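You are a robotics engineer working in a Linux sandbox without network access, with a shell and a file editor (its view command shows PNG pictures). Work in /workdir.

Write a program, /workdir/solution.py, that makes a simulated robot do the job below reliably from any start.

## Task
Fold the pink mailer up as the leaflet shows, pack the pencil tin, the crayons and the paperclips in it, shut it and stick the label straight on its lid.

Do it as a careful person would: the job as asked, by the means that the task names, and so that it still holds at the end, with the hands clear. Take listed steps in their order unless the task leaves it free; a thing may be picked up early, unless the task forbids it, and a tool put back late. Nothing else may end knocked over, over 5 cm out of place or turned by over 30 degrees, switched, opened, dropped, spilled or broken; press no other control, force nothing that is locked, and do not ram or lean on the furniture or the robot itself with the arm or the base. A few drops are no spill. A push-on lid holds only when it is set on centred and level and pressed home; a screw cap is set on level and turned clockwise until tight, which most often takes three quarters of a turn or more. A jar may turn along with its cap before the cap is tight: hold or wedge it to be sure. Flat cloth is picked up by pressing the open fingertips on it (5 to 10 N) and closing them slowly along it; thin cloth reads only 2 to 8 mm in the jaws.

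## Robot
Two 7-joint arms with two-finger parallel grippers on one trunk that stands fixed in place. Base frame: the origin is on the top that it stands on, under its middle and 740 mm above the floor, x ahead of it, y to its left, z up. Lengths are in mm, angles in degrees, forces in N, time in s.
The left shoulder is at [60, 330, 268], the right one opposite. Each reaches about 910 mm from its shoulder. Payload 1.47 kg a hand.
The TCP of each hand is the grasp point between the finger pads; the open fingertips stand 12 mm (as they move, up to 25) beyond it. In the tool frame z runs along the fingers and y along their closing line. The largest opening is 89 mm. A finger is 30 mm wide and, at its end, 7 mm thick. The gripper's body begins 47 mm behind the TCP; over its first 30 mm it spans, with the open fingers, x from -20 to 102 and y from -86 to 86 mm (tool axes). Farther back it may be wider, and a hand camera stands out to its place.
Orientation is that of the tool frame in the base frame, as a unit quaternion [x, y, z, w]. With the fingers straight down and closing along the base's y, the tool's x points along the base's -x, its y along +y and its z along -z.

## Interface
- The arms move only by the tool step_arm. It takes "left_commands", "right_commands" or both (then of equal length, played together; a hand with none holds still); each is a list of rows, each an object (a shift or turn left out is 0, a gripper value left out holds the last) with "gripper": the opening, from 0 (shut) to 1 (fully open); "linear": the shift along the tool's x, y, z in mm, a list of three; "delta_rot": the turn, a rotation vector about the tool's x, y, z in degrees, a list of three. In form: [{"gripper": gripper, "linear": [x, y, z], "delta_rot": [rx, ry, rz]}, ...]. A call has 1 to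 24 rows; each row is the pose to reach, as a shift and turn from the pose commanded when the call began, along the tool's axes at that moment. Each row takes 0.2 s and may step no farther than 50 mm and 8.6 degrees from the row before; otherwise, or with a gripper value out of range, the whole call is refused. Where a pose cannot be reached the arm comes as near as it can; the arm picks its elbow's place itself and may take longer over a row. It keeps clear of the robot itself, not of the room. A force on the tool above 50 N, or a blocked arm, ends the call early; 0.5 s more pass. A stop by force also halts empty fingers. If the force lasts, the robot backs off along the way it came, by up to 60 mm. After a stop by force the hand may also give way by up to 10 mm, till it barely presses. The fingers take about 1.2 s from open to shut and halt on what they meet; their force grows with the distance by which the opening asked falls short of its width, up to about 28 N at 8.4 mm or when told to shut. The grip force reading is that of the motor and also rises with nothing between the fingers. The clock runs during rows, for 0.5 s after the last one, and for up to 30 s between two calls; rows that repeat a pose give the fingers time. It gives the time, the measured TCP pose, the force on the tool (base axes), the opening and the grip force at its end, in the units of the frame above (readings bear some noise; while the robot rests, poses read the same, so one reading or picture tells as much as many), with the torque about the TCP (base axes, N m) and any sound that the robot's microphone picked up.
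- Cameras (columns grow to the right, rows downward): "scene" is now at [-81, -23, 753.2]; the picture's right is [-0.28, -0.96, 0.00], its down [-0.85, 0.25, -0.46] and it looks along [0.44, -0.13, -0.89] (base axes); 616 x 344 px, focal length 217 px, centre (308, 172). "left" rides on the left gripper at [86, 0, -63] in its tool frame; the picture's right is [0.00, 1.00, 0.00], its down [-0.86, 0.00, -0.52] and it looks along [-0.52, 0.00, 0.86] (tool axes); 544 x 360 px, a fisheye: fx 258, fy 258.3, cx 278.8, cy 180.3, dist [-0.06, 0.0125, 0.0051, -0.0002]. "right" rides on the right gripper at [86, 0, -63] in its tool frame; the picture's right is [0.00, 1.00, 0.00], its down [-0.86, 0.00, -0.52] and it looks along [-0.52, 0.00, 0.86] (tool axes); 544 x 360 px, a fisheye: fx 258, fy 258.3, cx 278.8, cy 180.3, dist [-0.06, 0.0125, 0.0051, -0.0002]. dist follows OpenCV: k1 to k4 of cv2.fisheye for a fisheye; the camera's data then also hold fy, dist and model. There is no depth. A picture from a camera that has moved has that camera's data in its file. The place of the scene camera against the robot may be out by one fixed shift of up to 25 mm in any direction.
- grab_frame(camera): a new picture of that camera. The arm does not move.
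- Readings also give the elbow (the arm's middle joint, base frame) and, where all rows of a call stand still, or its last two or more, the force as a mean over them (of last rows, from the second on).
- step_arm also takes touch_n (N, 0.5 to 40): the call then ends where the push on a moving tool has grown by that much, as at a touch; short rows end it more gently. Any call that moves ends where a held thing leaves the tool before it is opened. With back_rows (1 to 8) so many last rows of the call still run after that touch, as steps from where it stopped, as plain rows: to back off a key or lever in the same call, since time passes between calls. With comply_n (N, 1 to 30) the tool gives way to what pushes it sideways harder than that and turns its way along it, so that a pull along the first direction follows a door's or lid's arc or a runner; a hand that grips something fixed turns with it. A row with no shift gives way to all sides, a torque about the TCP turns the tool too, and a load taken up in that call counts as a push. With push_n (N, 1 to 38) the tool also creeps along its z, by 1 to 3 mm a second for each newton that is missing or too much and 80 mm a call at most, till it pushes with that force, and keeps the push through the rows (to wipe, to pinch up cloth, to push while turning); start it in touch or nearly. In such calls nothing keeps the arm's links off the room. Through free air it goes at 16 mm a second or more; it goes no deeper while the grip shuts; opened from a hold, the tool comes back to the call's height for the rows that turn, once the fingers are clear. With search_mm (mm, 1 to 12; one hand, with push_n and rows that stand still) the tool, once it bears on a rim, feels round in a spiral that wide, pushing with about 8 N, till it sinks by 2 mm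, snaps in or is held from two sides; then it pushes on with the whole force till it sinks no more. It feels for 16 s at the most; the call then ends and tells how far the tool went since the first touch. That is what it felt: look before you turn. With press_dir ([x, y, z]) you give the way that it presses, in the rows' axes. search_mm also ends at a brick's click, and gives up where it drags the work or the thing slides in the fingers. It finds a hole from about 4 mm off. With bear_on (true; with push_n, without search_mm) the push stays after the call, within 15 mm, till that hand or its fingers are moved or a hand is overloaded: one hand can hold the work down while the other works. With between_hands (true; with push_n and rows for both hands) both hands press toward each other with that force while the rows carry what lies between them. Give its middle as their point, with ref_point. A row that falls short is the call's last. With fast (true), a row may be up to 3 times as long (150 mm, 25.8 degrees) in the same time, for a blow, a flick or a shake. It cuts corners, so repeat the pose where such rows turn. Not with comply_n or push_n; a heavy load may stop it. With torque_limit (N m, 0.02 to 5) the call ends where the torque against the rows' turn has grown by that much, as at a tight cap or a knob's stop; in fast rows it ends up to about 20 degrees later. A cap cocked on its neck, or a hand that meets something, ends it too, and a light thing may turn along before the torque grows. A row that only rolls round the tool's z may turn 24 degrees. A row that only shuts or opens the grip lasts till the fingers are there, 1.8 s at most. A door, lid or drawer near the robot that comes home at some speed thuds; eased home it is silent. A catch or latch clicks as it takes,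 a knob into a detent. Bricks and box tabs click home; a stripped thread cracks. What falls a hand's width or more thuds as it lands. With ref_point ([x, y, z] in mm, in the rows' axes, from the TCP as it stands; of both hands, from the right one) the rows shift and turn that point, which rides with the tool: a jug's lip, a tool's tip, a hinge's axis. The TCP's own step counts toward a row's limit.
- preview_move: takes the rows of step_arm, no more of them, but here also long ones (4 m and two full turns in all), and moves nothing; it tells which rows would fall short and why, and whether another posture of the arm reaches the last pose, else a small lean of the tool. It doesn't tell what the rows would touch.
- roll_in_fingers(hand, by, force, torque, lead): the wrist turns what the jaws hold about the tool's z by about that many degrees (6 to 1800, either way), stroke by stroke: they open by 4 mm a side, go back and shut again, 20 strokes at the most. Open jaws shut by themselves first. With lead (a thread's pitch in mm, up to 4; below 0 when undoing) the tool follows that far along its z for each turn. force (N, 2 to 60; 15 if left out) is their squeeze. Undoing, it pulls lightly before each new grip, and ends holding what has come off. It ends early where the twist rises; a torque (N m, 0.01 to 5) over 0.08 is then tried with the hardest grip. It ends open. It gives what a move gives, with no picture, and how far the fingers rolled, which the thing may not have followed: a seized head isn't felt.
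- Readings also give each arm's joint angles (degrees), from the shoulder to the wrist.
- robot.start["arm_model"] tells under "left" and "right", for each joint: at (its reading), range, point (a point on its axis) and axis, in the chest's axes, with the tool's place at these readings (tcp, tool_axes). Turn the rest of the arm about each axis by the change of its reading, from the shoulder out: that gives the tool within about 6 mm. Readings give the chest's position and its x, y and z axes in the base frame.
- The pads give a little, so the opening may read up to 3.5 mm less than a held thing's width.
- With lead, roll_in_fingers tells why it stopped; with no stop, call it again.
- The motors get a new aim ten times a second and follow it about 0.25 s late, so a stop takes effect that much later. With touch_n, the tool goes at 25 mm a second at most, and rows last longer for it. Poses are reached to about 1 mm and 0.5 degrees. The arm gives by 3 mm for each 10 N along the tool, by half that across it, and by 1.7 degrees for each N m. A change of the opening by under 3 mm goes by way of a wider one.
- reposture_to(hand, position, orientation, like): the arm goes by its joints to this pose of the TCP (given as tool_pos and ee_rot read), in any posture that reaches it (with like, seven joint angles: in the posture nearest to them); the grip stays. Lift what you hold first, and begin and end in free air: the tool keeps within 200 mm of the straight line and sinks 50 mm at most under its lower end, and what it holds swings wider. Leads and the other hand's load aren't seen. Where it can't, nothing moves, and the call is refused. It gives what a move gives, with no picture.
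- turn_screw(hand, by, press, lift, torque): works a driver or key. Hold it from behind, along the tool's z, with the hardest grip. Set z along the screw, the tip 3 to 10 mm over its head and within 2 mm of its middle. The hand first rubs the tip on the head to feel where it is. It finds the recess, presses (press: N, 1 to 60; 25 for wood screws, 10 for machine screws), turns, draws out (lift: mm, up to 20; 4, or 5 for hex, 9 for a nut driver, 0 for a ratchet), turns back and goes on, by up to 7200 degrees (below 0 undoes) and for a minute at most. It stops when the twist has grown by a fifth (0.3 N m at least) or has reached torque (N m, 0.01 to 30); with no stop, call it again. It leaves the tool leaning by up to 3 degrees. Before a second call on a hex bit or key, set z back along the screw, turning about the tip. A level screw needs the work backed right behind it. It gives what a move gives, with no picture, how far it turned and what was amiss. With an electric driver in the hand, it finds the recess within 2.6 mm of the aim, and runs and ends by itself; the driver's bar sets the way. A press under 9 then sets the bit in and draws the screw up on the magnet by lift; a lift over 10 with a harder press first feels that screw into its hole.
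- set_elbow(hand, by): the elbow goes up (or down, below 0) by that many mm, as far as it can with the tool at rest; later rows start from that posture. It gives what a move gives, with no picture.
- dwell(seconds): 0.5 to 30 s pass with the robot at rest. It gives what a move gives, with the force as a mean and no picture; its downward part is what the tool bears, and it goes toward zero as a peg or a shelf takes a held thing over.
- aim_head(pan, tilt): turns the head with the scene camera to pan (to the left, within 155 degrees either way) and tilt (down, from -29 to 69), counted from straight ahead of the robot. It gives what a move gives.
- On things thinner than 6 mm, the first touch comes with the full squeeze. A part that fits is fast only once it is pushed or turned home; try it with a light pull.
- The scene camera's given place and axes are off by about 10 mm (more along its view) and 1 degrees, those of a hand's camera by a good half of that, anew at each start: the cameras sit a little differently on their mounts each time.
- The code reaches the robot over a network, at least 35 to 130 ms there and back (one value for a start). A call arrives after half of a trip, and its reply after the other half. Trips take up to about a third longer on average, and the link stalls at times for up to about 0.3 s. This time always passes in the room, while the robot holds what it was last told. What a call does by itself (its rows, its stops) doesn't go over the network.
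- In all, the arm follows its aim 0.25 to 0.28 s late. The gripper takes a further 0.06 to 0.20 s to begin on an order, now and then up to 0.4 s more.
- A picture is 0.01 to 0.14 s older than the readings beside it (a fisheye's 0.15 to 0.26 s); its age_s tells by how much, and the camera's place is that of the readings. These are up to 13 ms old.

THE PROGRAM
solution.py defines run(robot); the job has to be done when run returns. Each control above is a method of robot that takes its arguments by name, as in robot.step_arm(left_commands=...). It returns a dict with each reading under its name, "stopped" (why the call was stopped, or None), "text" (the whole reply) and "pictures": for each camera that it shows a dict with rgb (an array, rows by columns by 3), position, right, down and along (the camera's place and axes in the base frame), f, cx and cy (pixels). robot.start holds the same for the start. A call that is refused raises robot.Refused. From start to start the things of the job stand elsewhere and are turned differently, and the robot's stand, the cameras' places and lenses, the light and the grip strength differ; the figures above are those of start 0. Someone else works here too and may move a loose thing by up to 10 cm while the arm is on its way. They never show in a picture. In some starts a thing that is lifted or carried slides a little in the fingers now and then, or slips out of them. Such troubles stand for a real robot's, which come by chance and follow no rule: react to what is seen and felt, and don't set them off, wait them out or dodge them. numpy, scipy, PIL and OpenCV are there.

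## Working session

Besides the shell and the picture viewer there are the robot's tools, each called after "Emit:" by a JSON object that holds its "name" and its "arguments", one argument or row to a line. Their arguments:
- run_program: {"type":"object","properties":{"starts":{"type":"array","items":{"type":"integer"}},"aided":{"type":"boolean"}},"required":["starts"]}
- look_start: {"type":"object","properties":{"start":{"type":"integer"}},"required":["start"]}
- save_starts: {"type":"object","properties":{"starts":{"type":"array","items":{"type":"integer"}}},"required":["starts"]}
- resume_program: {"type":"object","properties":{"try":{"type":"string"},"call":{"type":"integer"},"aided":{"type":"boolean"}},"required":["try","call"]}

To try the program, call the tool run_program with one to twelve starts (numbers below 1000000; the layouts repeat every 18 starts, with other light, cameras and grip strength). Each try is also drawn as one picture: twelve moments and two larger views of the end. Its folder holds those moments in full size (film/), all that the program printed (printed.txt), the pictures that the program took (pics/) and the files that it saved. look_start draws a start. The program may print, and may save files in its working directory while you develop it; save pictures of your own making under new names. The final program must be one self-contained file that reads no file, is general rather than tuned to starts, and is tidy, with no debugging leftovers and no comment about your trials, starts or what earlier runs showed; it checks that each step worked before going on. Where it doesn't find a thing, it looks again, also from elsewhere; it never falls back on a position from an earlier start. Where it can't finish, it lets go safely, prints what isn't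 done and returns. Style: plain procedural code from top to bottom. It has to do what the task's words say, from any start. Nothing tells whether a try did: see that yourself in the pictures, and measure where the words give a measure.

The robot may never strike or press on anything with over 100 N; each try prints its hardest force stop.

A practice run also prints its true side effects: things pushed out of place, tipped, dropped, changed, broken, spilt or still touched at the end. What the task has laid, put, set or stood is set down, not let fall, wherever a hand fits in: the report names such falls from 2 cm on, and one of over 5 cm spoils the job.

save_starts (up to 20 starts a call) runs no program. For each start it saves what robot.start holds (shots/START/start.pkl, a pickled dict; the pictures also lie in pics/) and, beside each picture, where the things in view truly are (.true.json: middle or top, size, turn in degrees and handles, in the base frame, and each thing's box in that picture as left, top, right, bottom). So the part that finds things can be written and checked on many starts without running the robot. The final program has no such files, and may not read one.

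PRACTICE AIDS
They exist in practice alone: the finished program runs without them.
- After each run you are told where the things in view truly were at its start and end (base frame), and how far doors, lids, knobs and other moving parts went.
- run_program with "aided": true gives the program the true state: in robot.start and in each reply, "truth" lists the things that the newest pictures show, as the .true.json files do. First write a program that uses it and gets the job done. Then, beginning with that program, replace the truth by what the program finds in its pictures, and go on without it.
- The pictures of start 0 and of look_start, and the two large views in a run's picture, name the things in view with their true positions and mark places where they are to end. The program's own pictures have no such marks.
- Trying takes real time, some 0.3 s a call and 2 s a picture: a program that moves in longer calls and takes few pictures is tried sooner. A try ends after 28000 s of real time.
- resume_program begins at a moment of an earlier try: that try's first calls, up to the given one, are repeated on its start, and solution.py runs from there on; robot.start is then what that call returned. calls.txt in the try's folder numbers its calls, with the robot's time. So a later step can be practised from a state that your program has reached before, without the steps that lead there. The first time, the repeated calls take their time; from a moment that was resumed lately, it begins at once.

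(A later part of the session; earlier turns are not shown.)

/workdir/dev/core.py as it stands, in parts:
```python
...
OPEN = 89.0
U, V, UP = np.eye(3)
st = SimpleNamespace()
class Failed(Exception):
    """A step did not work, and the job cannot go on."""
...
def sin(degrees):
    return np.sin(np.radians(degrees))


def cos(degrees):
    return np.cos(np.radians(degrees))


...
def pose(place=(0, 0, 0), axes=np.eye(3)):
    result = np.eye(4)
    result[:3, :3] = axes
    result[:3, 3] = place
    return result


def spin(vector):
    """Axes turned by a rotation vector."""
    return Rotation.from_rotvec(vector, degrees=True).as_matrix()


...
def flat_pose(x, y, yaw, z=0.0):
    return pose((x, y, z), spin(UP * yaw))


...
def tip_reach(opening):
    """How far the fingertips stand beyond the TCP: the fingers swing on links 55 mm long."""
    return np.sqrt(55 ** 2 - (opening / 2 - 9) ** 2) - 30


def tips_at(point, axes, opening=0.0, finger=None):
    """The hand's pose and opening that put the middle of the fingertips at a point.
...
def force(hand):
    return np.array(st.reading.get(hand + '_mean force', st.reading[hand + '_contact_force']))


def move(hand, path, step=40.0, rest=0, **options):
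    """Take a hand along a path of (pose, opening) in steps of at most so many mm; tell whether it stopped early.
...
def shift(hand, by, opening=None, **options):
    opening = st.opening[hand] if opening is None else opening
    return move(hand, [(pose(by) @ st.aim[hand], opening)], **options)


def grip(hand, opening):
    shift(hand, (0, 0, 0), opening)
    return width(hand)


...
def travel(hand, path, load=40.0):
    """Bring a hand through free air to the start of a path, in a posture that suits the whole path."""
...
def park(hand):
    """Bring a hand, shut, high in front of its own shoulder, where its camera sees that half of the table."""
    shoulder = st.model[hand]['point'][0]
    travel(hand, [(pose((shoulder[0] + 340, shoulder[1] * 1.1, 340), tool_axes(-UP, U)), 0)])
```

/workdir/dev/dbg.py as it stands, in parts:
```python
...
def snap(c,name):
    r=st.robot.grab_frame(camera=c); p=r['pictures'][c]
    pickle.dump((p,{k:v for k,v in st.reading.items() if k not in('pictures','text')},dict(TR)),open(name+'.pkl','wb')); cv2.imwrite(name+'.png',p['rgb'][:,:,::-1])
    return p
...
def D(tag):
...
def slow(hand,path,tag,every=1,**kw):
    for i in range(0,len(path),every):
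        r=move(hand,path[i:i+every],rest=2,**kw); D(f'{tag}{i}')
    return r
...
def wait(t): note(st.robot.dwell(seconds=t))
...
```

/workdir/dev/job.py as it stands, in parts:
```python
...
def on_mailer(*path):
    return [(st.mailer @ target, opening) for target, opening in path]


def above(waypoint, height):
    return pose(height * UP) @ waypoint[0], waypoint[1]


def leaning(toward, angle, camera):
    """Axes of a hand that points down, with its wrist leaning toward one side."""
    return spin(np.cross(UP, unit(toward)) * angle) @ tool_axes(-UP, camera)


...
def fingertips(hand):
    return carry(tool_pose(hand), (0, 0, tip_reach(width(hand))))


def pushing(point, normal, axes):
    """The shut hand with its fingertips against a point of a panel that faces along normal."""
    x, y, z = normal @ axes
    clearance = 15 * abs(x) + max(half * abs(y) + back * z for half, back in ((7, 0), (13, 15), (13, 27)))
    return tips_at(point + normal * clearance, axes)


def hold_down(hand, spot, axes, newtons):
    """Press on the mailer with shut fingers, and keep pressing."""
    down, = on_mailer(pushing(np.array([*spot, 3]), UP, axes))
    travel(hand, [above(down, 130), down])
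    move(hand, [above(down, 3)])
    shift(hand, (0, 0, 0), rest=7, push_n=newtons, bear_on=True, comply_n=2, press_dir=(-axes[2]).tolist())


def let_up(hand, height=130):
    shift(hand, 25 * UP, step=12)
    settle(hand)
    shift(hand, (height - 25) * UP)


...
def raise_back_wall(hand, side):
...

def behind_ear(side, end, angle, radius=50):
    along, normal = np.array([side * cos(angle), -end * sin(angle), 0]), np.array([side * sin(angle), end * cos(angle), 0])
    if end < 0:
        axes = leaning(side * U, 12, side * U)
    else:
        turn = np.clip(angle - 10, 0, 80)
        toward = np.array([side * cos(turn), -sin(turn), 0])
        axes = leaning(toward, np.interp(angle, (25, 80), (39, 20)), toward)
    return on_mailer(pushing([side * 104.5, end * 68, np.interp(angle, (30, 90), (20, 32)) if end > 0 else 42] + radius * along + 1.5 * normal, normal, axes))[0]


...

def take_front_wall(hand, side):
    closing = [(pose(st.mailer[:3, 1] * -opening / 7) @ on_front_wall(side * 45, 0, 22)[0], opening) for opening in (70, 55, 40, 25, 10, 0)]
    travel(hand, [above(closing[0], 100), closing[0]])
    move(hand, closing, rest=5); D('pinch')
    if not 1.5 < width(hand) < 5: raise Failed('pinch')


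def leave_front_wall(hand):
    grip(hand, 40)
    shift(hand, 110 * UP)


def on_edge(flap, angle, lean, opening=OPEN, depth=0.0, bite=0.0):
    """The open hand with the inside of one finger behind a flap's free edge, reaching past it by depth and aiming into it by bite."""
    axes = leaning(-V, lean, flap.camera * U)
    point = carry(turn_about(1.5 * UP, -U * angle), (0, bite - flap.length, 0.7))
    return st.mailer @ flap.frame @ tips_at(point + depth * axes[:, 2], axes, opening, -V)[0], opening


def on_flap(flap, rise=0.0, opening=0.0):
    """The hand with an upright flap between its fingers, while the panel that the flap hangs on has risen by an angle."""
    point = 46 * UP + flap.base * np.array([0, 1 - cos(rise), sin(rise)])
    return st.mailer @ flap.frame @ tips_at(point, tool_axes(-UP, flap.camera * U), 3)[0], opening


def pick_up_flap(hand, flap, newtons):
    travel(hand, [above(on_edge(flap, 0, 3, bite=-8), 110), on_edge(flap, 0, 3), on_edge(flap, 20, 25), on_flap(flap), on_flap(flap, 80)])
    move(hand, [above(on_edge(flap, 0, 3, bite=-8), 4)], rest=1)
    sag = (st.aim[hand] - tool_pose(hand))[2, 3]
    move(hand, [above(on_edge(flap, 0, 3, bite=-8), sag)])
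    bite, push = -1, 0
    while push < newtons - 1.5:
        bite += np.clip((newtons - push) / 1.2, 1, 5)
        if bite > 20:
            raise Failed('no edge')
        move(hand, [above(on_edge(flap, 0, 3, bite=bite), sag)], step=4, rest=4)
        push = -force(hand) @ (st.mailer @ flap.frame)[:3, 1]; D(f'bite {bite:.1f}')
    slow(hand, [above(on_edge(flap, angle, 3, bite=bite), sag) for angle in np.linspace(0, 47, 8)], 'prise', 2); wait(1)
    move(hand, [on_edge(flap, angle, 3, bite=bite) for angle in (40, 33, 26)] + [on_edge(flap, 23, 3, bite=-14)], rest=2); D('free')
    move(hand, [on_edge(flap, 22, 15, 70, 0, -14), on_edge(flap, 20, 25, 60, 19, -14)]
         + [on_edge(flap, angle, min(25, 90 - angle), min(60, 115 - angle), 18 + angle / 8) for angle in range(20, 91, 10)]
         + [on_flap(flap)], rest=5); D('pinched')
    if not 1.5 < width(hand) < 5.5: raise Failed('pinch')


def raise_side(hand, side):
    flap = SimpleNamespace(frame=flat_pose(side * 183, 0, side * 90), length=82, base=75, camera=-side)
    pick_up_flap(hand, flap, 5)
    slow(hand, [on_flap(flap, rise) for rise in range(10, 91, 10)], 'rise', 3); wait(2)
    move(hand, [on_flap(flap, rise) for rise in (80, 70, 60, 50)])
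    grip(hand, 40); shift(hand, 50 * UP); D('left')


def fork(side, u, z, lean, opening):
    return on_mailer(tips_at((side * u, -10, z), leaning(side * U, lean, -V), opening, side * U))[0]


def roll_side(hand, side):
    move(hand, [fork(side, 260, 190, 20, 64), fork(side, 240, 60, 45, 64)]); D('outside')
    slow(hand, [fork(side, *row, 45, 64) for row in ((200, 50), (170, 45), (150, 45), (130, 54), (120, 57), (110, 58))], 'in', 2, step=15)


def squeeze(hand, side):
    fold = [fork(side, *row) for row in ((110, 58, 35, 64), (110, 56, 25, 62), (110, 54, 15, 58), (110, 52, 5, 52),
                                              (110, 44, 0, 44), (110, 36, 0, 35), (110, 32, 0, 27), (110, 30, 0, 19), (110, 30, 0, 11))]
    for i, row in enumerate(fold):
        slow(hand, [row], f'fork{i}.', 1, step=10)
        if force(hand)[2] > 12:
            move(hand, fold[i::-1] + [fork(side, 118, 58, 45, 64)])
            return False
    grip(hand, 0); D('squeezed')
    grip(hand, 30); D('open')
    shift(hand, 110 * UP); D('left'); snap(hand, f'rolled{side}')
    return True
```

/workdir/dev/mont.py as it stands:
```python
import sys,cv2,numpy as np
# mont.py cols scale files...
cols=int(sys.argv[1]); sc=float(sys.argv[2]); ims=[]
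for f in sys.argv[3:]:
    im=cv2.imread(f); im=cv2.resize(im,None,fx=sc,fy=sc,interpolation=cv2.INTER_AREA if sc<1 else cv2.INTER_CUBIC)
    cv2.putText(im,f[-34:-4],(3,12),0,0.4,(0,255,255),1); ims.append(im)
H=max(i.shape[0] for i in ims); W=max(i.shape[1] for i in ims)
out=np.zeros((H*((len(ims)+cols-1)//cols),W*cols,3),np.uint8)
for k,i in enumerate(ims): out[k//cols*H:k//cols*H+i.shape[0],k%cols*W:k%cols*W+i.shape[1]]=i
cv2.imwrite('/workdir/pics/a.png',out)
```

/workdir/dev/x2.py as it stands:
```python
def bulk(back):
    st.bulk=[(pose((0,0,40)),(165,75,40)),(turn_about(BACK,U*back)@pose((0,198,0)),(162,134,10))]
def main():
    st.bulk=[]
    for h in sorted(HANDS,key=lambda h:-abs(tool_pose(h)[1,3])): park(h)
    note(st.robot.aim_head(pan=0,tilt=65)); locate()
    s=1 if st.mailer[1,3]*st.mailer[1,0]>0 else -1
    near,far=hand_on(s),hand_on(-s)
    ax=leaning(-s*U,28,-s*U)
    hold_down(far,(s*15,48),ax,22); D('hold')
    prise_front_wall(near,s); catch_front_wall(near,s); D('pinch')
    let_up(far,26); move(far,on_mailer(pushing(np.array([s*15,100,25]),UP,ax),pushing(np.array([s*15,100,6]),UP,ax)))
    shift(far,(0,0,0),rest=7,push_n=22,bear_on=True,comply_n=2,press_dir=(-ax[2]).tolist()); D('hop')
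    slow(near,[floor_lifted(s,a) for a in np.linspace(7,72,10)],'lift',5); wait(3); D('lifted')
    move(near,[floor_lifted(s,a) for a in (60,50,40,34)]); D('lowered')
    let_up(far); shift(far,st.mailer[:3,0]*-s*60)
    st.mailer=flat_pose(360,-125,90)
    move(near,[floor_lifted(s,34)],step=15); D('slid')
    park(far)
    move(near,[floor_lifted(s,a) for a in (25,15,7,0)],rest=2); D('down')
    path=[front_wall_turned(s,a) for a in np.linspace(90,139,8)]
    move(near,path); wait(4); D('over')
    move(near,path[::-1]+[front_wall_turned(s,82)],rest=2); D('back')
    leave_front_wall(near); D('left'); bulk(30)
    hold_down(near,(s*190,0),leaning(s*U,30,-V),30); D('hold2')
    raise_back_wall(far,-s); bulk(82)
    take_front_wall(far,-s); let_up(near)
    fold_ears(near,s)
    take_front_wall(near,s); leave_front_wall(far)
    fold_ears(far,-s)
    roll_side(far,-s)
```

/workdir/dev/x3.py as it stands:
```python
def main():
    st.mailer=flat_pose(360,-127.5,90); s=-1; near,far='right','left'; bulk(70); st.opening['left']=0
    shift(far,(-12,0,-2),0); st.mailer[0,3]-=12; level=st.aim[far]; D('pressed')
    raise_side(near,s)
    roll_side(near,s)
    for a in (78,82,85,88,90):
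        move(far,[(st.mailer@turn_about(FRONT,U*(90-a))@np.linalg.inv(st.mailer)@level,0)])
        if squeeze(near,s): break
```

```bash
cd /workdir && ls pics runs | head -120; ls runs/030_start0 runs/030_start0/film
```

```text
pics:
a.png
all0.png
all1.png
b.png

runs:
003_start15
004_start15
005_start0
006_start0
007_start0
008_start0
009_start0
010_start0
011_start0
012_start0
013_start0
014_start0
014_start1
014_start10
014_start11
014_start2
014_start3
014_start4
014_start5
014_start6
014_start7
014_start8
014_start9
015_start0
016_start0
017_start0
018_start0
019_start0
020_start0
021_start0
022_start0
023_start0
024_start0
025_start0
026_start0
027_start0
028_start0
029_start0
030_start0
031_start0
runs/030_start0:
calls.txt
film
film.png
fork-1_2.pkl
fork-1_2.png
fork-1_5.pkl
fork-1_5.png
fork-1_9.pkl
fork-1_9.png
log.pkl
out.txt
pics
printed.txt
rolled-1.pkl
rolled-1.png
solution.py
sweep-1.pkl
sweep-1.png
sweeph-1.pkl
sweeph-1.png
under-1.pkl
under-1.png

runs/030_start0/film:
00_77s.png
01_89s.png
02_96s.png
03_107s.png
04_120s.png
05_127s.png
06_145s.png
07_152s.png
08_173s.png
09_186s.png
10_197s.png
11_208s.png
```

View /workdir/start0/pics/000_scene.png

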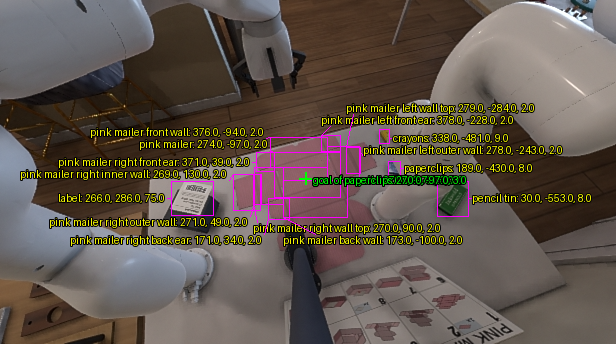

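```bash
cd /workdir && cut -c1-230 runs/030_start0/out.txt && python dev/mont.py 2 1.0 runs/030_start0/sweeph-1.png runs/030_start0/fork-1_2.png runs/030_start0/fork-1_5.png runs/030_start0/fork-1_9.png
```

```text
#3 170s raised d(0.9,0.0,0.2) z24 tilt8 F85 B66 L8 -fe66 +o2 +t2 +i2 +w1? L[-0.5,0.1,0.9]w3 R[0.0,-0.2,-0.3]w0
#4 172s lift0 d(0.9,0.0,0.2) z24 tilt8 F85 B66 L8 -fe66 +o2 +t2 +i2 +w1? L[0.1,0.2,-0.2]w3 R[0.3,-0.0,-0.1]w0
#5 174s lift2 d(0.5,0.0,0.2) z25 tilt8 F85 B66 L8 -fe66 -o10 -t6 -i5 +o2 +t2 +i2 +w1? L[-0.1,-0.2,0.3]w3 R[0.1,0.1,-0.6]w0
#6 176s lift4 d(1.5,-0.4,0.4) z24 tilt8 F84 B66 L8? -fe67 -o21 -t20 -i14 +o2 +t2 +i2 +w1? L[2.3,-1.0,2.1]w3 R[-2.4,0.7,-0.5]w0
#7 178s lift6 d(6.9,-0.2,0.1) z14 tilt9 F81 B66 L8? -fe67 -o9 -t46 -i13 +o1 +t1 +i1 +w1? L[2.8,-0.4,-1.5]w3 R[-2.6,0.5,1.3]w0
#8 179s lift8 d(17.7,2.6,-1.3) z16 tilt7 F88 B66 L8? -fe67 -o6 -t71 -i9 +w1? L[5.2,0.8,-0.6]w3 R[-5.3,-0.3,2.4]w0
#10 181s lowered d(10.5,-0.6,-1.8) z6 tilt2 F90 B67 L8? -fe67 -o4 -t90 -i4 +w1? L[14.1,1.5,7.9]w4 R[-11.1,-0.5,0.5]w0
#11 182s sweep0 d(11.3,2.0,-1.1) z4 tilt1 F84 B67 L8? -fe70 -o23 -t93 -i2 +w1? L[15.1,-2.0,4.6]w5 R[-15.2,1.6,1.6]w0
#12 184s sweep2 d(12.5,0.2,-1.5) z3 tilt1 F90 B67 L8? -fe86 -o45 -t94 -i2 +w1? L[14.3,1.0,3.4]w3 R[-14.6,2.5,13.4]w0
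#13 185s sweep4 d(12.5,0.0,-1.6) z3 tilt1 F90 B67 L8? -fe88 -o63 -t86 -i2 +w1? L[14.3,1.1,3.6]w3 R[-17.2,6.3,31.1]w0
#14 186s sweep6 d(12.5,0.0,-1.6) z3 tilt1 F90 B67 L8? -fe88 -o70 -t82 -i2 +w1? L[14.5,1.2,3.2]w3 R[-15.8,7.7,37.7]w0
#17 189s spread0 d(3.3,0.2,-0.4) z3 tilt1 F89 B67 L8? -fe89 -o82 -t60 -i2 +w1? L[0.5,0.6,-0.0]w3 R[-1.0,-0.1,0.4]w64
#18 190s fork0.0 d(3.5,0.0,0.0) z3 tilt1 F89 B67 L8 -fe89 -o86 -t63 -i4 +w1? L[0.8,0.7,-0.1]w3 R[-0.6,-0.1,0.6]w64
#19 192s fork1.0 d(3.3,0.0,0.0) z3 tilt1 F89 B67 L8 -fe90 -o89 -t60 -i13 +w1? L[0.4,0.1,-1.2]w3 R[0.0,-0.8,3.4]w64
#20 194s fork2.0 d(2.9,0.2,0.2) z3 tilt1 F90 B67 L8 -fe90 -o88 -t47 -i43 +w1? L[0.1,0.2,-2.2]w3 R[0.0,-0.2,4.1]w63
#22 195s fork3.0 d(3.1,-0.2,0.2) z3 tilt1 F90 B67 L8 -fe90 -o90 -t27 -i74 +w1? L[-0.7,0.0,-3.4]w3 R[1.0,1.4,9.2]w59
#23 197s fork4.0 d(2.5,-0.8,0.3) z3 tilt1 F90 B67 L8 -fe90 -o90 -t6 -i105 +w1? L[-1.0,-1.9,-4.8]w3 R[4.9,6.0,21.9]w54
#24 199s fork5.0 d(1.5,-2.2,0.8) F91 B67 L8 -fe90 -o90 -t12 -i106 +w1? L[-2.7,-4.0,-7.7]w3 R[3.3,11.6,38.3]w52
  #26 STOP stopped in row 2 (right hand): the force on the tool passed its limit at 60 N (the readings are from after the stop); the commande
#26 200s fork6.0 d(2.1,-2.8,0.7) F90 B67 L8 -fe90 -o90 -t12 -i105 +w1? L[3.3,-0.1,-0.8]w3 R[-2.9,2.8,7.8]w47
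  #27 STOP stopped in row 3 (right hand): the force on the tool passed its limit at 59 N (the readings are from after the stop); the commande
#27 201s fork7.0 d(2.3,-3.8,0.9) F91 B68 L8 -fe90 -o90 -t12 -i105 +w1? L[1.4,-1.1,-0.3]w3 R[-0.0,1.8,3.4]w46
  #28 STOP stopped in row 4 (right hand): the force on the tool passed its limit at 64 N (the readings are from after the stop); the commande
#28 202s fork8.0 d(2.1,-4.0,1.1) F91 B68 L7 -fe90 -o90 -t12 -i105 +w1? L[2.2,-1.4,0.5]w3 R[-1.2,1.7,5.1]w46
  #29 STOP stopped in row 4 (right hand): the force on the tool passed its limit at 72 N (the readings are from after the stop); the commande
#29 203s fork9.0 d(1.5,-5.0,1.7) F91 B68 L7 -fe90 -o90 -t13 -i104 +w1? L[0.9,-0.7,0.3]w3 R[-2.2,2.6,7.1]w45
#31 204s squeezed d(1.5,-5.0,1.7) F91 B68 L7 -fe90 -o90 -t12 -i106 +w1? L[1.2,-0.5,-0.1]w3 R[-2.2,2.2,7.8]w45
#32 206s open d(1.5,-5.0,1.7) F91 B68 L7 -fe90 -o90 -t12 -i106 +w1? L[1.7,-0.5,0.4]w3 R[-2.6,0.5,3.2]w43
  #33 STOP stopped in row 3 (right hand): the held thing left the tool; the commanded pose is now the measured one
#34 208s left d(0.5,-5.0,1.0) z4 tilt2 F91 B68 L7 -fe87 -o39? -t31 -i59 +o2 +w1? L[-0.7,-0.1,0.5]w3 R[-0.6,-0.0,0.9]w30
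end 207.9 real 110 cpu 1
```

View /workdir/runs/030_start0/film.png

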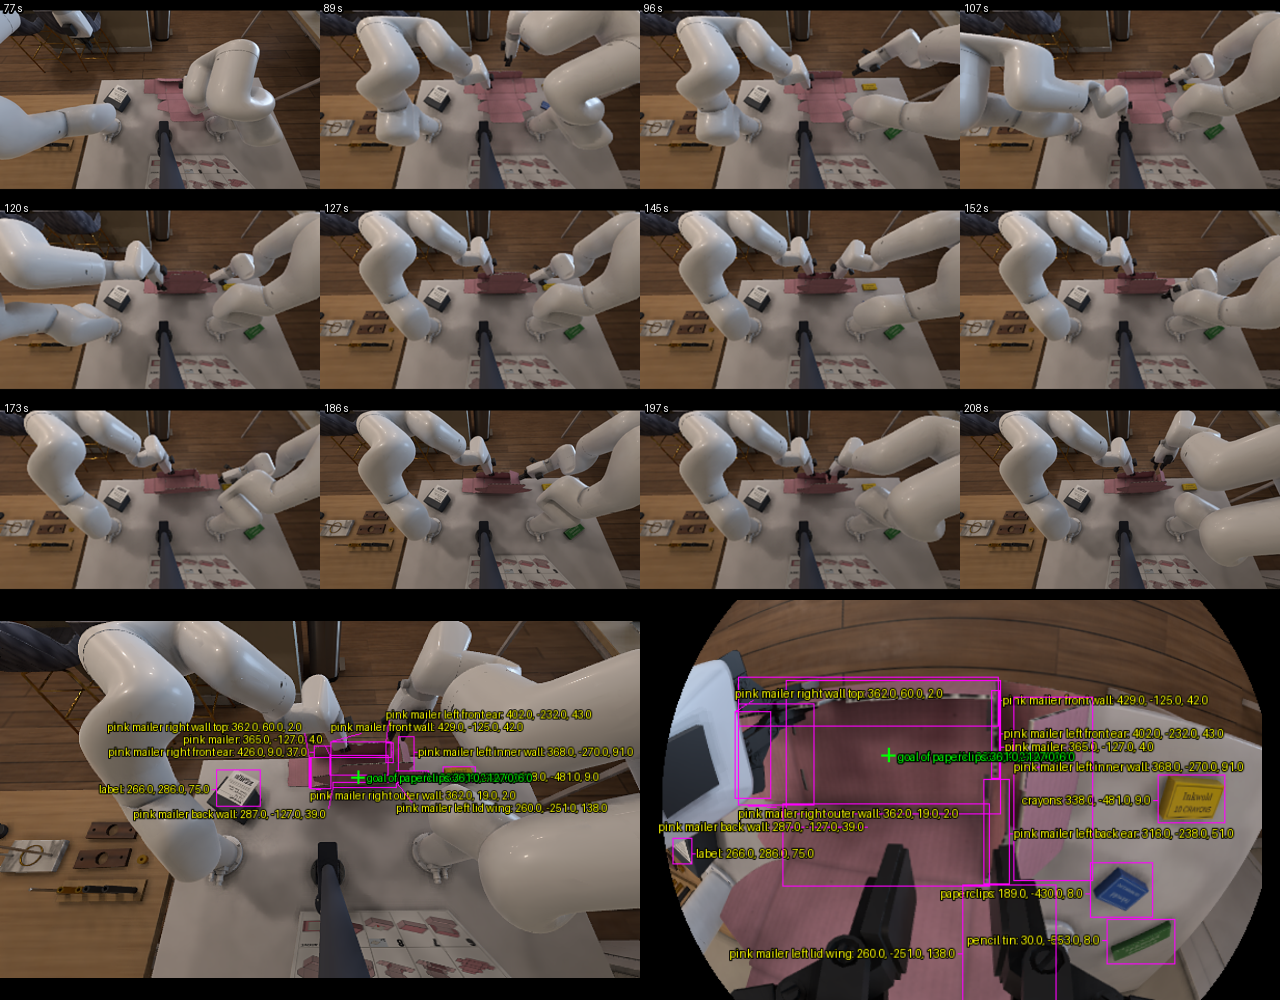

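```bash
cd /workdir
python - <<'E'
import re
s=open('dev/job.py').read()
a=s.index('def behind_ear'); b=s.index('def take_front_wall')
s=s[:a]+'''def behind_ear(side, end, angle):
    along, normal = np.array([side * cos(angle), -end * sin(angle), 0]), np.array([side * sin(angle), end * cos(angle), 0])
    lean, height = (np.interp(angle, (40, 100), ends) for ends in (((39, 25), (24, 34)) if end > 0 else ((25, 25), (34, 34))))
    point = [side * 104.5, end * 72, height] + 48 * along + 1.5 * normal
    return on_mailer(pushing(point, normal, leaning(side * U, lean, -V)))[0]


def fold_ears(hand, side):
    paths = [[behind_ear(side, end, angle) for angle in np.linspace(-20, 140, 13)] for end in (1, -1)]
    way_in = [(pose(st.mailer[:3, 0] * side * 30 + up * UP) @ paths[0][0][0], 0) for up in (110, 20)]
    travel(hand, way_in + paths[0][::4] + paths[1][::4])
    for way, path in zip((way_in, [above(paths[1][0], 75)]), paths):
        move(hand, way + path[:1]); D('ear')
        slow(hand, path[1:], 'ear', 6); wait(3); D('held')
        move(hand, path[:6:-1] + [above(path[7], 75)], rest=2); D('rest')
    snap(hand, f'ears{side}'); D('seen')


'''+s[b:]
a=s.index('def raise_side')
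s=s[:a]+'''def raise_side(hand, side):
    flap = SimpleNamespace(frame=flat_pose(side * 183, 0, side * 90), length=82, base=75, camera=-side)
    pick_up_flap(hand, flap, 5)
    slow(hand, [on_flap(flap, rise) for rise in np.linspace(10, 94, 9)], 'rise', 2); wait(3)
    move(hand, [on_flap(flap, rise) for rise in (80, 70, 60)])
    grip(hand, 40); shift(hand, 60 * UP); snap(hand, f'side{side}'); D('left')


def on_ears(side, opening, height):
    return on_mailer(tips_at((side * 110, 0, height), leaning(side * U, 5, -side * U), opening))[0]


def press(hand, newtons, rows=6):
    shift(hand, (0, 0, 0), rest=rows, push_n=newtons, bear_on=True, press_dir=(-st.aim[hand][2, :3]).tolist())


def press_ears(hand, side):
    travel(hand, [on_ears(side, OPEN, 190), on_ears(side, OPEN, 80), on_ears(side, 0, 60)])
    move(hand, [on_ears(side, OPEN, 88)]); snap(hand, 'over_ears'); D('over ears')
    press(hand, 18); D('pressed')


def draw_ears(hand):
    for opening in (75, 60, 45, 30):
        shift(hand, UP * (tip_reach(opening) - tip_reach(st.opening[hand]) - 2), opening); D(f'draw{opening}')
        press(hand, 15, 4); D(f'  z{fingertips(hand)[2]:.1f}')


def fork(side, u, z, lean, opening):
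    return on_mailer(tips_at((side * u, -12, z), spin(U * 6) @ leaning(side * U, lean, -V), opening, side * U))[0]


def roll_side(hand, side):
    way = [fork(side, 250, 200, 20, 64), fork(side, 250, 60, 45, 64)]
    travel(hand, way + [fork(side, 110, 58, 45, 64), fork(side, 110, 30, 0, 11)])
    move(hand, way); D('outside')
    slow(hand, [fork(side, *row, 45, 64) for row in ((200, 58), (170, 58), (150, 58), (130, 58), (120, 58), (110, 58))], 'in', 2, step=15)
    slow(hand, [fork(side, *row) for row in ((110, 58, 35, 64), (110, 56, 25, 62), (110, 54, 15, 58))], 'fork', 1, step=10)


def squeeze(hand, side):
    fold = [fork(side, *row) for row in ((110, 54, 15, 58), (110, 52, 5, 52), (110, 44, 0, 44), (110, 36, 0, 35), (110, 32, 0, 27), (110, 30, 0, 19), (110, 30, 0, 11))]
    for i, row in enumerate(fold):
        slow(hand, [row], f'fold{i}.', 1, step=10)
        if force(hand)[2] > 20:
            snap(hand, 'jam'); D('jam')
            raise Failed('jam')
    grip(hand, 0); D('squeezed'); snap(hand, f'rolled{side}'); D('seen')
'''
open('dev/job.py','w').write(s)
s=open('dev/x2.py').read()
a=s.index("    leave_front_wall(near); D('left')")
s=s[s.index('def main'):a]+'''    bulk(30); hold_down(far,(-s*70,20),leaning(-s*U,20,-s*U),10)
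    leave_front_wall(near); D('left')
    hold_down(near,(s*170,0),leaning(s*U,30,-V),30); D('hold2'); let_up(far)
    raise_back_wall(far,-s); bulk(76)
    fold_ears(far,-s)
    hold_down(far,(-s*170,0),leaning(-s*U,20,-V),30); D('hold3'); let_up(near)
    fold_ears(near,s)
    raise_side(near,s)
    press_ears(near,s); let_up(far)
    raise_side(far,-s)
    roll_side(far,-s)
    draw_ears(near)
    squeeze(far,-s)
'''
s=s.replace("    park(far)\n","").replace(",22); D('hold')",",25); D('hold')")
open('dev/x2.py','w').write(s)
E
cat dev/fake.py; ./b core job dbg x2
```

```text
import sys,pickle,numpy as np,os
sys.path.insert(0,'/workdir'); os.makedirs('/tmp/fk',exist_ok=True); os.chdir('/tmp/fk')
import solution as S, json, glob
from scipy.spatial.transform import Rotation
def truth(s):
    T={}
    for f in glob.glob(f'/workdir/shots/{s}/pics/*.true.json'):
        for t in json.load(open(f))['things']: T[t['name']]=t
    return list(T.values())
class Fake:
    class Refused(Exception): pass
    def __init__(s,n):
        s.start=pickle.load(open(f'/workdir/shots/{n}/start.pkl','rb')); s.start['truth']=truth(n); s.r={k:v for k,v in s.start.items() if k not in('pictures','arm_model')}
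    def put(s,h,T,q):
        s.r[h+'_contact_force']=[20,0,20]
        q,miss=S.inverse(h,T,np.array([q]),10)
        s.r=dict(s.r); s.r[h+'_tool_pos']=T[:3,3].tolist(); s.r[h+'_ee_rot']=Rotation.from_matrix(T[:3,:3]).as_quat().tolist(); s.r[h+'_joint angles']=q[0].round(1).tolist()
    def reposture_to(s,hand,position,orientation,like):
        s.put(hand,S.pose(position,Rotation.from_quat(orientation).as_matrix()),like); s.r['time']+=2; print('rep',hand,np.round(position),np.round(like),'room',S.room_around(hand,np.array([like]),S.width(hand),S.mailer_blocks() if hasattr(S.st,'mailer') else []).round()); return s.r
    def step_arm(s,**kw):
        for h in S.HANDS:
            if h+'_commands' in kw:
                T0=S.pose(s.r[h+'_tool_pos'],Rotation.from_quat(s.r[h+'_ee_rot']).as_matrix())
                for c in kw[h+'_commands']:
                    s.put(h,T0@S.pose(c['linear'],S.spin(c['delta_rot'])),s.r[h+'_joint angles']); s.r[h+'_width']=c['gripper']*89; s.r['time']+=.2
        return s.r
    def dwell(s,**k): return s.r
    def aim_head(s,**k): return s.r
    def grab_frame(s,camera): return {'pictures':{camera:s.start['pictures'][camera]}}
if __name__=='__main__':
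    for n in sys.argv[1:]:
        open('out.txt','w'); S.run(Fake(int(n))); print(open('out.txt').read())
15:47:10
```

Emit:
{"name": "run_program", "arguments": {
  "starts": [0],
  "aided": true
}}

```text
start 0: the program ran to its end; ended at 204 s after 102 calls; force stops 0; side effects: order box right side is still touched; order box left inner is still touched; picture: runs/032_start0/film.png
truly, at the start (base frame, mm): pink mailer middle [274.0, -97.0, 2.0], turned 91.0 degrees; pencil tin middle [30.0, -553.0, 8.0], turned -59.0 degrees; pink mailer inside top [270.0, -97.0, 3.0], turned 91.0 degrees; crayons middle [338.0, -481.0, 9.0], turned -88.0 degrees; paperclips middle [189.0, -430.0, 8.0], turned 61.0 degrees; label middle [266.0, 286.0, 75.0], turned 62.0 degrees; pink mailer front wall middle [376.0, -94.0, 2.0], turned to 0.0 degrees (shut 90.0, open 0.0); pink mailer right front ear middle [371.0, 39.0, 2.0], turned to -0.0 degrees (shut 90.0, open 0.0); pink mailer right outer wall middle [271.0, 49.0, 2.0], turned to -0.0 degrees (shut 90.0, open 0.0); pink mailer left front ear middle [378.0, -228.0, 2.0], turned to -0.0 degrees (shut 90.0, open 0.0); pink mailer right wall top middle [270.0, 90.0, 2.0], turned to 0.0 degrees (shut 90.0, open 0.0); pink mailer right inner wall middle [269.0, 130.0, 2.0], turned to 0.0 degrees (shut 90.0, open 0.0); pink mailer left outer wall middle [278.0, -243.0, 2.0], turned to -0.0 degrees (shut 90.0, open 0.0); pink mailer back wall middle [173.0, -100.0, 2.0], turned to -0.0 degrees (shut 90.0, open 0.0); pink mailer right back ear middle [171.0, 34.0, 2.0], turned to 0.0 degrees (shut 90.0, open 0.0); pink mailer left wall top middle [279.0, -284.0, 2.0], turned to 0.0 degrees (shut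 90.0, open 0.0)
truly, at the end (base frame, mm): pink mailer middle [356.0, -128.0, 2.0], turned 90.0 degrees; pencil tin middle [30.0, -553.0, 8.0], turned -59.0 degrees; pink mailer inside top [352.0, -128.0, 3.0], turned 90.0 degrees; crayons middle [338.0, -481.0, 9.0], turned -88.0 degrees; paperclips middle [189.0, -430.0, 8.0], turned 61.0 degrees; label middle [266.0, 286.0, 75.0], turned 62.0 degrees; pink mailer left inner wall middle [357.0, -309.0, 79.0], turned to 29.1 degrees (shut 90.0, open 0.0); pink mailer right wall top middle [355.0, 59.0, 1.0], turned to 1.6 degrees (shut 90.0, open 0.0); pink mailer left wall top middle [357.0, -304.0, 40.0], turned to 27.4 degrees (shut 90.0, open 0.0); pink mailer right outer wall middle [356.0, 18.0, 1.0], turned to -0.1 degrees (shut 90.0, open 0.0); pink mailer right inner wall middle [355.0, 99.0, 2.0], turned to -0.0 degrees (shut 90.0, open 0.0); pink mailer left outer wall middle [357.0, -269.0, 19.0], turned to 28.2 degrees (shut 90.0, open 0.0); pink mailer right front ear middle [403.0, -17.0, 44.0], turned to 78.7 degrees (shut 90.0, open 0.0); pink mailer left front ear middle [404.0, -236.0, 44.0], turned to 82.3 degrees (shut 90.0, open 0.0); pink mailer left back ear middle [303.0, -241.0, 46.0], turned to 75.0 degrees (shut 90.0, open 0.0); pink mailer right back ear middle [302.0, -14.0, 46.0], turned to 71.4 degrees (shut 90.0, open 0.0)
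truly, parts that move: pink mailer front wall turns from 90 (shut) to 0 (open) degrees: 0 at the start, 0 to 138.9 on the way, 73.2 at the end; pink mailer right front ear turns from 90 (shut) to 0 (open) degrees: -0 at the start, -6.1 to 138.8 on the way, 78.7 at the end; pink mailer right outer wall turns from 90 (shut) to 0 (open) degrees: -0 at the start, -0.3 to 9.3 on the way, -0.1 at the end; pink mailer left front ear turns from 90 (shut) to 0 (open) degrees: -0 at the start, -6.1 to 144.3 on the way, 82.3 at the end; pink mailer right wall top turns from 90 (shut) to 0 (open) degrees: 0 at the start, -0.2 to 1.6 on the way, 1.6 at the end; pink mailer right inner wall turns from 90 (shut) to 0 (open) degrees: 0 at the start, -0.3 to 0.1 on the way, -0 at the end; pink mailer left outer wall turns from 90 (shut) to 0 (open) degrees: -0 at the start, -1 to 28.2 on the way, 28.2 at the end; pink mailer back wall turns from 90 (shut) to 0 (open) degrees: -0 at the start, -0 to 77.4 on the way, 65.3 at the end
```

```bash
cd /workdir && ./o 200
```

```text
15:57
runs/032_start0
#9 18s hold d(-0.7,-0.2,-0.2)  L[3.0,0.3,21.1]w0 R[0.0,0.0,0.1]w0
#14 28s bite 4.0 d(-0.7,-0.2,-0.2) F1 L[0.8,0.5,25.0]w0 R[-0.5,-6.7,-0.5]w89
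#15 29s bite 7.6 d(-0.7,-0.2,-0.2) F2 L[1.0,1.0,24.7]w0 R[-1.6,-11.0,-0.2]w89
#16 33s prised d(-0.7,0.0,-0.2) F45 L[0.8,1.0,25.1]w0 R[-2.2,-7.7,2.8]w89
#18 39s pinch d(-0.7,0.0,-0.2) F89 L[0.9,1.0,25.0]w0 R[0.5,0.0,5.0]w3
#22 44s hop d(-0.8,-0.1,-0.3) F89 L[3.0,0.9,18.7]w0 R[0.1,0.4,5.0]w3
#23 46s lift0 d(-1.0,11.3,-0.4) z38 tilt35 F56 B34 -o1 L[1.5,1.3,22.6]w0 R[0.3,-2.9,-0.4]w3
#24 48s lift5 d(-1.1,43.3,-0.3) z62 tilt71 F21 B71 -o1 +o1 L[2.0,1.4,22.3]w0 R[3.1,-3.6,2.6]w3
#25 51s lifted d(-1.1,43.3,-0.3) z62 tilt71 F21 B71 -o1 +o1 L[1.4,1.6,22.2]w0 R[2.6,-3.5,2.6]w3
#26 53s lowered d(-1.0,10.6,-0.4) z37 tilt33 F58 B33 -o1 +o1? L[0.9,0.7,22.8]w0 R[-3.1,-3.4,3.2]w3
#30 58s slid d(-2.0,12.5,0.1) z36 tilt32 F57 B32 L[-0.0,0.6,-0.2]w0 R[-0.2,0.4,0.6]w3
#31 60s down d(-1.2,1.0,0.0) F89 B29 L[0.2,-0.0,0.3]w0 R[-0.1,0.9,6.6]w3
#33 68s over d(-2.5,-1.0,0.5) F139 B28 -fe-6 +fe-6 L[0.0,-0.2,-0.0]w0 R[0.3,0.8,6.1]w3
#34 72s back d(-2.0,-1.0,0.0) F82 B28 L[0.0,-0.1,0.1]w0 R[0.6,-0.9,4.4]w3
#39 80s left d(-2.0,-0.2,-0.1) F80 B28 L[1.2,0.2,9.7]w0 R[-0.3,0.1,-0.4]w40
#44 89s hold2 d(-2.0,-0.2,-0.1) F80? B28 -t1 L[1.1,0.1,9.6]w0 R[1.2,3.5,23.7]w0
#49 97s behind d(-2.0,0.0,0.0) F80? B26 -t1 +w-1 L[0.4,0.4,-0.2]w89 R[0.4,1.5,30.6]w0
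#50 99s over0 d(-2.0,-1.0,0.0) F80? B63~ L5 -t1 L[0.3,0.7,0.1]w89 R[0.6,2.2,30.1]w0
#51 101s over5 d(-2.0,-1.0,0.0) F80? B105~ L7 -t1 +w1 L[0.7,0.8,0.3]w89 R[0.3,2.5,30.8]w0
#52 103s over10 d(-2.0,-1.0,0.0) F80 B138~ L7? -be-4 -t1 +w9 L[-0.0,1.9,2.0]w89 R[0.7,1.8,30.6]w0
#53 107s held d(-2.0,-1.0,0.0) F80 B139~ L7? -be-6 -t1 +w8 L[0.0,-0.2,2.4]w89 R[0.5,2.1,30.7]w0
#55 110s rest d(-2.0,-1.0,0.0) F80? B78~ L9 -t1 +w1 L[-0.2,0.3,-0.2]w89 R[0.6,2.2,30.5]w0
#61 120s ear d(-2.0,-1.3,-0.2) F80? B78~ L9? -t1 +w1 L[-0.1,-0.2,-0.8]w0 R[1.4,2.1,29.9]w0
#62 122s ear0 d(-2.0,-1.3,-0.2) F80? B82~ L9? -t1 +be54 +w1 L[0.5,0.6,-0.2]w0 R[0.1,2.0,30.5]w0
#63 124s ear6 d(-5.2,2.0,1.1) z21 tilt7 F80? B68 L9? -o2 -t6 +be127 +w1? L[6.1,-0.5,0.4]w0 R[-3.8,3.1,30.7]w0
#64 128s held d(-5.2,2.0,1.1) z21 tilt7 F80? B67 L9? -o2 -t6 +be126 +w1? L[4.1,-0.5,-0.0]w0 R[-4.0,2.8,30.0]w0
#65 131s rest d(-4.0,2.0,1.1) F80? B67~ L9? -t2 +be72 +w19 L[-0.1,0.3,0.5]w0 R[-3.8,3.0,30.0]w0
#66 132s ear d(-4.0,2.0,1.1) F80 B67~ L9? -t2 +be72? +w19? L[0.5,-0.6,0.2]w0 R[-3.4,2.3,30.1]w0
#67 135s ear0 d(-4.0,2.0,1.1) F80? B67~ L9? -t2 +fe48 +be72 +w19? L[0.4,-0.9,0.1]w0 R[-3.7,2.4,29.8]w0
#68 137s ear6 d(-3.8,2.0,1.0) F76 B67~ L9? -t2 +fe139 +be72 +w19? L[0.9,0.4,0.4]w0 R[-3.7,2.9,29.9]w0
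#69 140s held d(-3.8,2.0,1.0) F76 B67~ L9? -t2 +fe138 +be72 +w19? L[0.6,0.5,0.4]w0 R[-3.6,2.8,30.0]w0
#70 143s rest d(-3.7,2.0,1.1) F76? B67~ L9? -t2 +fe79 +be72 +w19 L[-0.1,0.2,0.2]w0 R[-3.5,2.7,29.8]w0
#71 143s seen d(-3.7,2.0,1.1) F76? B67~ L9? -t2 +fe79 +be72 +w19 L[-0.1,0.2,0.2]w0 R[-3.5,2.7,29.8]w0
#74 148s hold3 d(-3.7,2.0,1.1) F76? B67~ L9? -t2 +fe79 +be72 +t1 +w19? L[2.9,3.7,23.5]w0 R[-3.3,2.5,29.6]w0
#78 157s ear d(-3.3,2.7,0.8) z3 tilt1 F76? B59~ L6? -be3 -w-4 +fe79 +be71 +t2 +w19? L[0.8,1.1,29.8]w0 R[-5.9,0.6,1.5]w0
#79 159s ear0 d(-3.3,2.7,0.8) F76? B87~ L6? -be59 -w-1 +fe79 +be71 +t2 +w19? L[1.9,1.2,28.9]w0 R[-0.6,0.6,-0.3]w0
#80 161s ear6 d(-1.4,3.8,0.2) z19 tilt9 F76? B72 L6? -be132 -w-1? +fe79 +be71 +o9 +t2 +w19? L[2.7,0.7,29.0]w0 R[-11.0,-1.3,6.1]w0
#81 164s held d(-1.5,4.0,0.0) z19 tilt9 F76? B71 L6? -be132 -w-1? +fe79 +be71 +o9 +t2 +w19? L[2.6,0.7,29.2]w0 R[-5.8,-1.2,2.8]w0
#82 167s rest d(-3.0,4.0,0.0) F76? B65~ L6? -be75 -w18 +fe79 +be71 +t2 +w19? L[2.8,0.9,29.0]w0 R[-0.0,0.5,0.8]w0
#83 169s ear d(-3.0,4.0,0.0) F74 B65~ L6? -be75? -w18? +fe79 +be71 +t2 +w19? L[3.2,1.5,28.8]w0 R[-0.0,0.7,-0.6]w0
#84 171s ear0 d(-3.0,4.0,0.0) F74? B65~ L6? -fe54 -be75 -w18? +fe79 +be71 +t2 +w19? L[2.8,0.7,29.4]w0 R[-0.9,-0.8,-0.1]w0
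#85 173s ear6 d(-3.0,4.0,0.0) F74 B65~ L6? -fe144 -be75 -w18? +fe79 +be71 +t2 +w19? L[2.1,0.9,29.0]w0 R[-0.4,0.3,0.7]w0
#86 177s held d(-3.0,4.0,0.0) F74 B65~ L6? -fe144 -be75 -w18? +fe79 +be71 +t2 +w19? L[2.4,0.7,29.0]w0 R[-0.3,0.5,0.5]w0
#87 179s rest d(-3.0,4.0,0.0) F74? B65~ L6? -fe82 -be75 -w18 +fe79 +be71 +t2 +w19? L[2.1,0.8,29.0]w0 R[-0.3,0.2,0.2]w0
#88 179s seen d(-3.0,4.0,0.0) F74? B65~ L6? -fe82 -be75 -w18 +fe79 +be71 +t2 +w19? L[2.1,0.8,29.0]w0 R[-0.3,0.2,0.2]w0
  #90 REFUSED reposture_to it found no way there; nothing moved [ 360. -354.  125.] [ -5. -24.  -1. 159.   3.  46.  -9.]
#95 190s bite 3.2 d(-3.0,3.7,0.2) F73? B66~ L6? -fe82 -be75 -w18? +fe79 +be71 +t2 +w19? L[2.2,0.8,28.9]w0 R[-10.7,0.9,0.1]w89
#96 192s prise0 d(-3.0,3.7,0.2) F73? B66~ L6? -fe82 -be75 -t4 -i4 -w18? +fe79 +be71 +t2 +w19? L[2.6,0.9,28.7]w0 R[-9.8,1.2,0.9]w89
#97 193s prise2 d(-3.0,3.7,0.2) F73? B66~ L6? -fe82 -be75 -t11 -i11 -w18? +fe79 +be71 +t2 +w19? L[2.5,1.0,28.9]w0 R[-7.3,1.0,1.6]w89
#98 194s prise4 d(-3.0,3.7,0.2) F73? B66~ L6? -fe82 -be75 -t18 -i18 -w18? +fe79 +be71 +t2 +w19? L[2.5,0.9,29.0]w0 R[-5.2,1.1,1.7]w89
#99 196s prise6 d(-3.0,3.7,0.2) F73? B66~ L6? -fe82 -be75 -t24 -i26 -w18? +fe79 +be71 +t2 +w19? L[2.2,0.9,29.1]w0 R[-3.5,0.9,1.7]w89
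#101 199s free d(-3.0,3.7,0.2) F73? B66~ L6? -fe82 -be75 -t9 -i10 -w18? +fe79 +be71 +t2 +w19? L[2.1,0.9,29.1]w0 R[-0.4,0.3,-0.0]w88
#102 204s pinched d(-3.0,3.7,0.2) F73? B66~ L6? -fe82 -be75 -o28 -t27 -i29 -w18? +fe79 +be71 +t2 +w19? L[2.4,1.0,29.1]w0 R[-1.6,1.3,1.0]w6
Traceback (most recent call last):
  File "solution.py", line 623, in run
    try: main()
         ~~~~^^
  File "solution.py", line 691, in main
    raise_side(near,s)
    ~~~~~~~~~~^^^^^^^^
  File "solution.py", line 537, in raise_side
    pick_up_flap(hand, flap, 5)
    ~~~~~~~~~~~~^^^^^^^^^^^^^^^
  File "solution.py", line 532, in pick_up_flap
    if not 1.5 < width(hand) < 5.5: raise Failed('pinch')
                                    ^^^^^^^^^^^^^^^^^^^^^
<run_path>.Failed: pinch

end 203.6 real 540 cpu 2
```

```bash
cd /workdir && python - <<'E'
s=open('dev/job.py').read()
a=s.index('def behind_ear'); b=s.index('def take_front_wall')
s=s[:a]+'''def behind_ear(side, end, angle):
    along, normal = np.array([side * cos(angle), -end * sin(angle), 0]), np.array([side * sin(angle), end * cos(angle), 0])
    turn, lean, height, radius = 0, 25, 34, 48
    if end > 0:
        turn, lean, height, radius = (np.interp(angle, (15, 75), ends) for ends in ((0, 48), (48, 35), (24, 28), (51, 48)))
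    point = [side * 104.5, end * 72, height] + radius * along + 1.5 * normal
    return on_mailer(pushing(point, normal, spin(-side * turn * UP) @ leaning(side * U, lean, -V)))[0]


def offset(waypoint, by):
    return pose(st.mailer[:3, :3] @ by) @ waypoint[0], waypoint[1]


def fold_ears(hand, side):
    back, front = ([behind_ear(side, end, angle) for angle in np.linspace(0, 140, 12)] for end in (1, -1))
    ways = ([offset(back[0], (side * out, 20, up)) for out, up in ((35, 110), (35, 10), (0, 0))],
            [offset(front[0], (0, -20, up)) for up in (75, 0)])
    travel(hand, ways[0] + back[::4] + front[::4])
    for way, path in zip(ways, (back, front)):
        move(hand, way); D('ear')
        slow(hand, path, 'ear', 6); wait(3); D('held')
        move(hand, path[:4:-1] + [above(path[5], 80)], rest=2); D('rest')
    snap(hand, f'ears{side}'); D('seen')


'''+s[b:]
a=s.index("    move(hand, [on_edge(flap, 22, 15, 70, 0, -14)"); b=s.index('def on_ears')
s=s[:a]+'''

def sweep_side(hand, side):
    def at(radius, angle, lean=25, opening=60):
        point = np.array([side * (108 + radius * cos(angle)), 0, 1.5 + radius * sin(angle)])
        return on_mailer(tips_at(point, leaning(side * U, lean, -V), opening, side * U))[0]

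    arc = [at(np.interp(angle, (3, 56), (146, 113)), angle) for angle in np.linspace(3, 108, 12)]
    move(hand, [at(172, 9, 15, 70), at(162, 3)]); D('under')
    slow(hand, arc, 'sweep', 3); wait(3)
    move(hand, arc[:5:-1] + [offset(arc[6], (side * 15, 0, 70))]); snap(hand, f'side{side}'); D('left')


def raise_side(hand, side):
    flap = SimpleNamespace(frame=flat_pose(side * 183, 0, side * 90), length=82, base=75, camera=-side)
    pick_up_flap(hand, flap, 5)
    sweep_side(hand, side)


'''+s[b:]
open('dev/job.py','w').write(s)
open('dev/x3.py','w').write('''def main():
    st.mailer=flat_pose(356,-128,90); s=-1; near,far='right','left'; bulk(70); st.opening['left']=0
    sweep_side(near,s)
    press_ears(near,s); let_up(far)
    raise_side(far,-s)
    roll_side(far,-s)
    draw_ears(near)
    squeeze(far,-s)
''')
E
./b core job dbg x3
```

```text
15:58:44
```

Emit:
{"name": "resume_program", "arguments": {
  "try": "032_start0",
  "call": 101,
  "aided": true
}}

```text
start 0: the program ran to its end; ended at 294 s after 62 calls; force stops 0; side effects: order box right front ear is still touched; order box right inner is still touched; order box front is still touched; order box left front ear is still touched; picture: runs/033_start0/film.png
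truly, at the start (base frame, mm): pink mailer middle [274.0, -97.0, 2.0], turned 91.0 degrees; pencil tin middle [30.0, -553.0, 8.0], turned -59.0 degrees; pink mailer inside top [270.0, -97.0, 3.0], turned 91.0 degrees; crayons middle [338.0, -481.0, 9.0], turned -88.0 degrees; paperclips middle [189.0, -430.0, 8.0], turned 61.0 degrees; label middle [266.0, 286.0, 75.0], turned 62.0 degrees; pink mailer front wall middle [376.0, -94.0, 2.0], turned to 0.0 degrees (shut 90.0, open 0.0); pink mailer right front ear middle [371.0, 39.0, 2.0], turned to -0.0 degrees (shut 90.0, open 0.0); pink mailer right outer wall middle [271.0, 49.0, 2.0], turned to -0.0 degrees (shut 90.0, open 0.0); pink mailer left front ear middle [378.0, -228.0, 2.0], turned to -0.0 degrees (shut 90.0, open 0.0); pink mailer right wall top middle [270.0, 90.0, 2.0], turned to 0.0 degrees (shut 90.0, open 0.0); pink mailer right inner wall middle [269.0, 130.0, 2.0], turned to 0.0 degrees (shut 90.0, open 0.0); pink mailer left outer wall middle [278.0, -243.0, 2.0], turned to -0.0 degrees (shut 90.0, open 0.0); pink mailer back wall middle [173.0, -100.0, 2.0], turned to -0.0 degrees (shut 90.0, open 0.0); pink mailer right back ear middle [171.0, 34.0, 2.0], turned to 0.0 degrees (shut 90.0, open 0.0); pink mailer left wall top middle [279.0, -284.0, 2.0], turned to 0.0 degrees (shut 90.0, open 0.0)
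truly, at the end (base frame, mm): pink mailer middle [352.0, -133.0, 2.0], turned 89.0 degrees; pencil tin middle [30.0, -553.0, 8.0], turned -59.0 degrees; pink mailer inside top [348.0, -133.0, 4.0], turned 89.0 degrees; crayons middle [338.0, -481.0, 9.0], turned -88.0 degrees; paperclips middle [189.0, -430.0, 8.0], turned 61.0 degrees; label middle [266.0, 286.0, 75.0], turned 62.0 degrees; pink mailer right front ear middle [389.0, -29.0, 40.0], turned to 90.0 degrees (shut 90.0, open 0.0); pink mailer left front ear middle [386.0, -243.0, 38.0], turned to 81.2 degrees (shut 90.0, open 0.0); pink mailer right inner wall middle [354.0, 10.0, 18.0], turned to 14.3 degrees (shut 90.0, open 0.0); pink mailer left back ear middle [306.0, -247.0, 42.0], turned to 71.7 degrees (shut 90.0, open 0.0); pink mailer right back ear middle [311.0, -28.0, 45.0], turned to 90.2 degrees (shut 90.0, open 0.0); pink mailer left outer wall middle [349.0, -277.0, 14.0], turned to 19.1 degrees (shut 90.0, open 0.0); pink mailer right outer wall middle [354.0, 13.0, 2.0], turned to -2.0 degrees (shut 90.0, open 0.0); pink mailer left wall top middle [349.0, -316.0, 27.0], turned to 12.4 degrees (shut 90.0, open 0.0); pink mailer right wall top middle [355.0, 47.0, 4.0], turned to 146.6 degrees (shut 90.0, open 0.0); pink mailer left inner wall middle [348.0, -346.0, 53.0], turned to 9.4 degrees (shut 90.0, open 0.0)
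truly, parts that move: pink mailer front wall turns from 90 (shut) to 0 (open) degrees: 0 at the start, 0 to 138.9 on the way, 89.8 at the end; pink mailer right front ear turns from 90 (shut) to 0 (open) degrees: -0 at the start, -6.1 to 138.8 on the way, 90 at the end; pink mailer right outer wall turns from 90 (shut) to 0 (open) degrees: -0 at the start, -2 to 10.7 on the way, -2 at the end; pink mailer left front ear turns from 90 (shut) to 0 (open) degrees: -0 at the start, -6.1 to 143.3 on the way, 81.2 at the end; pink mailer right wall top turns from 90 (shut) to 0 (open) degrees: 0 at the start, -0.2 to 146.6 on the way, 146.6 at the end; pink mailer right inner wall turns from 90 (shut) to 0 (open) degrees: 0 at the start, -0.3 to 20.4 on the way, 14.3 at the end; pink mailer left outer wall turns from 90 (shut) to 0 (open) degrees: -0 at the start, -1 to 94.8 on the way, 19.1 at the end; pink mailer back wall turns from 90 (shut) to 0 (open) degrees: -0 at the start, -0 to 81.2 on the way, 81.2 at the end
```

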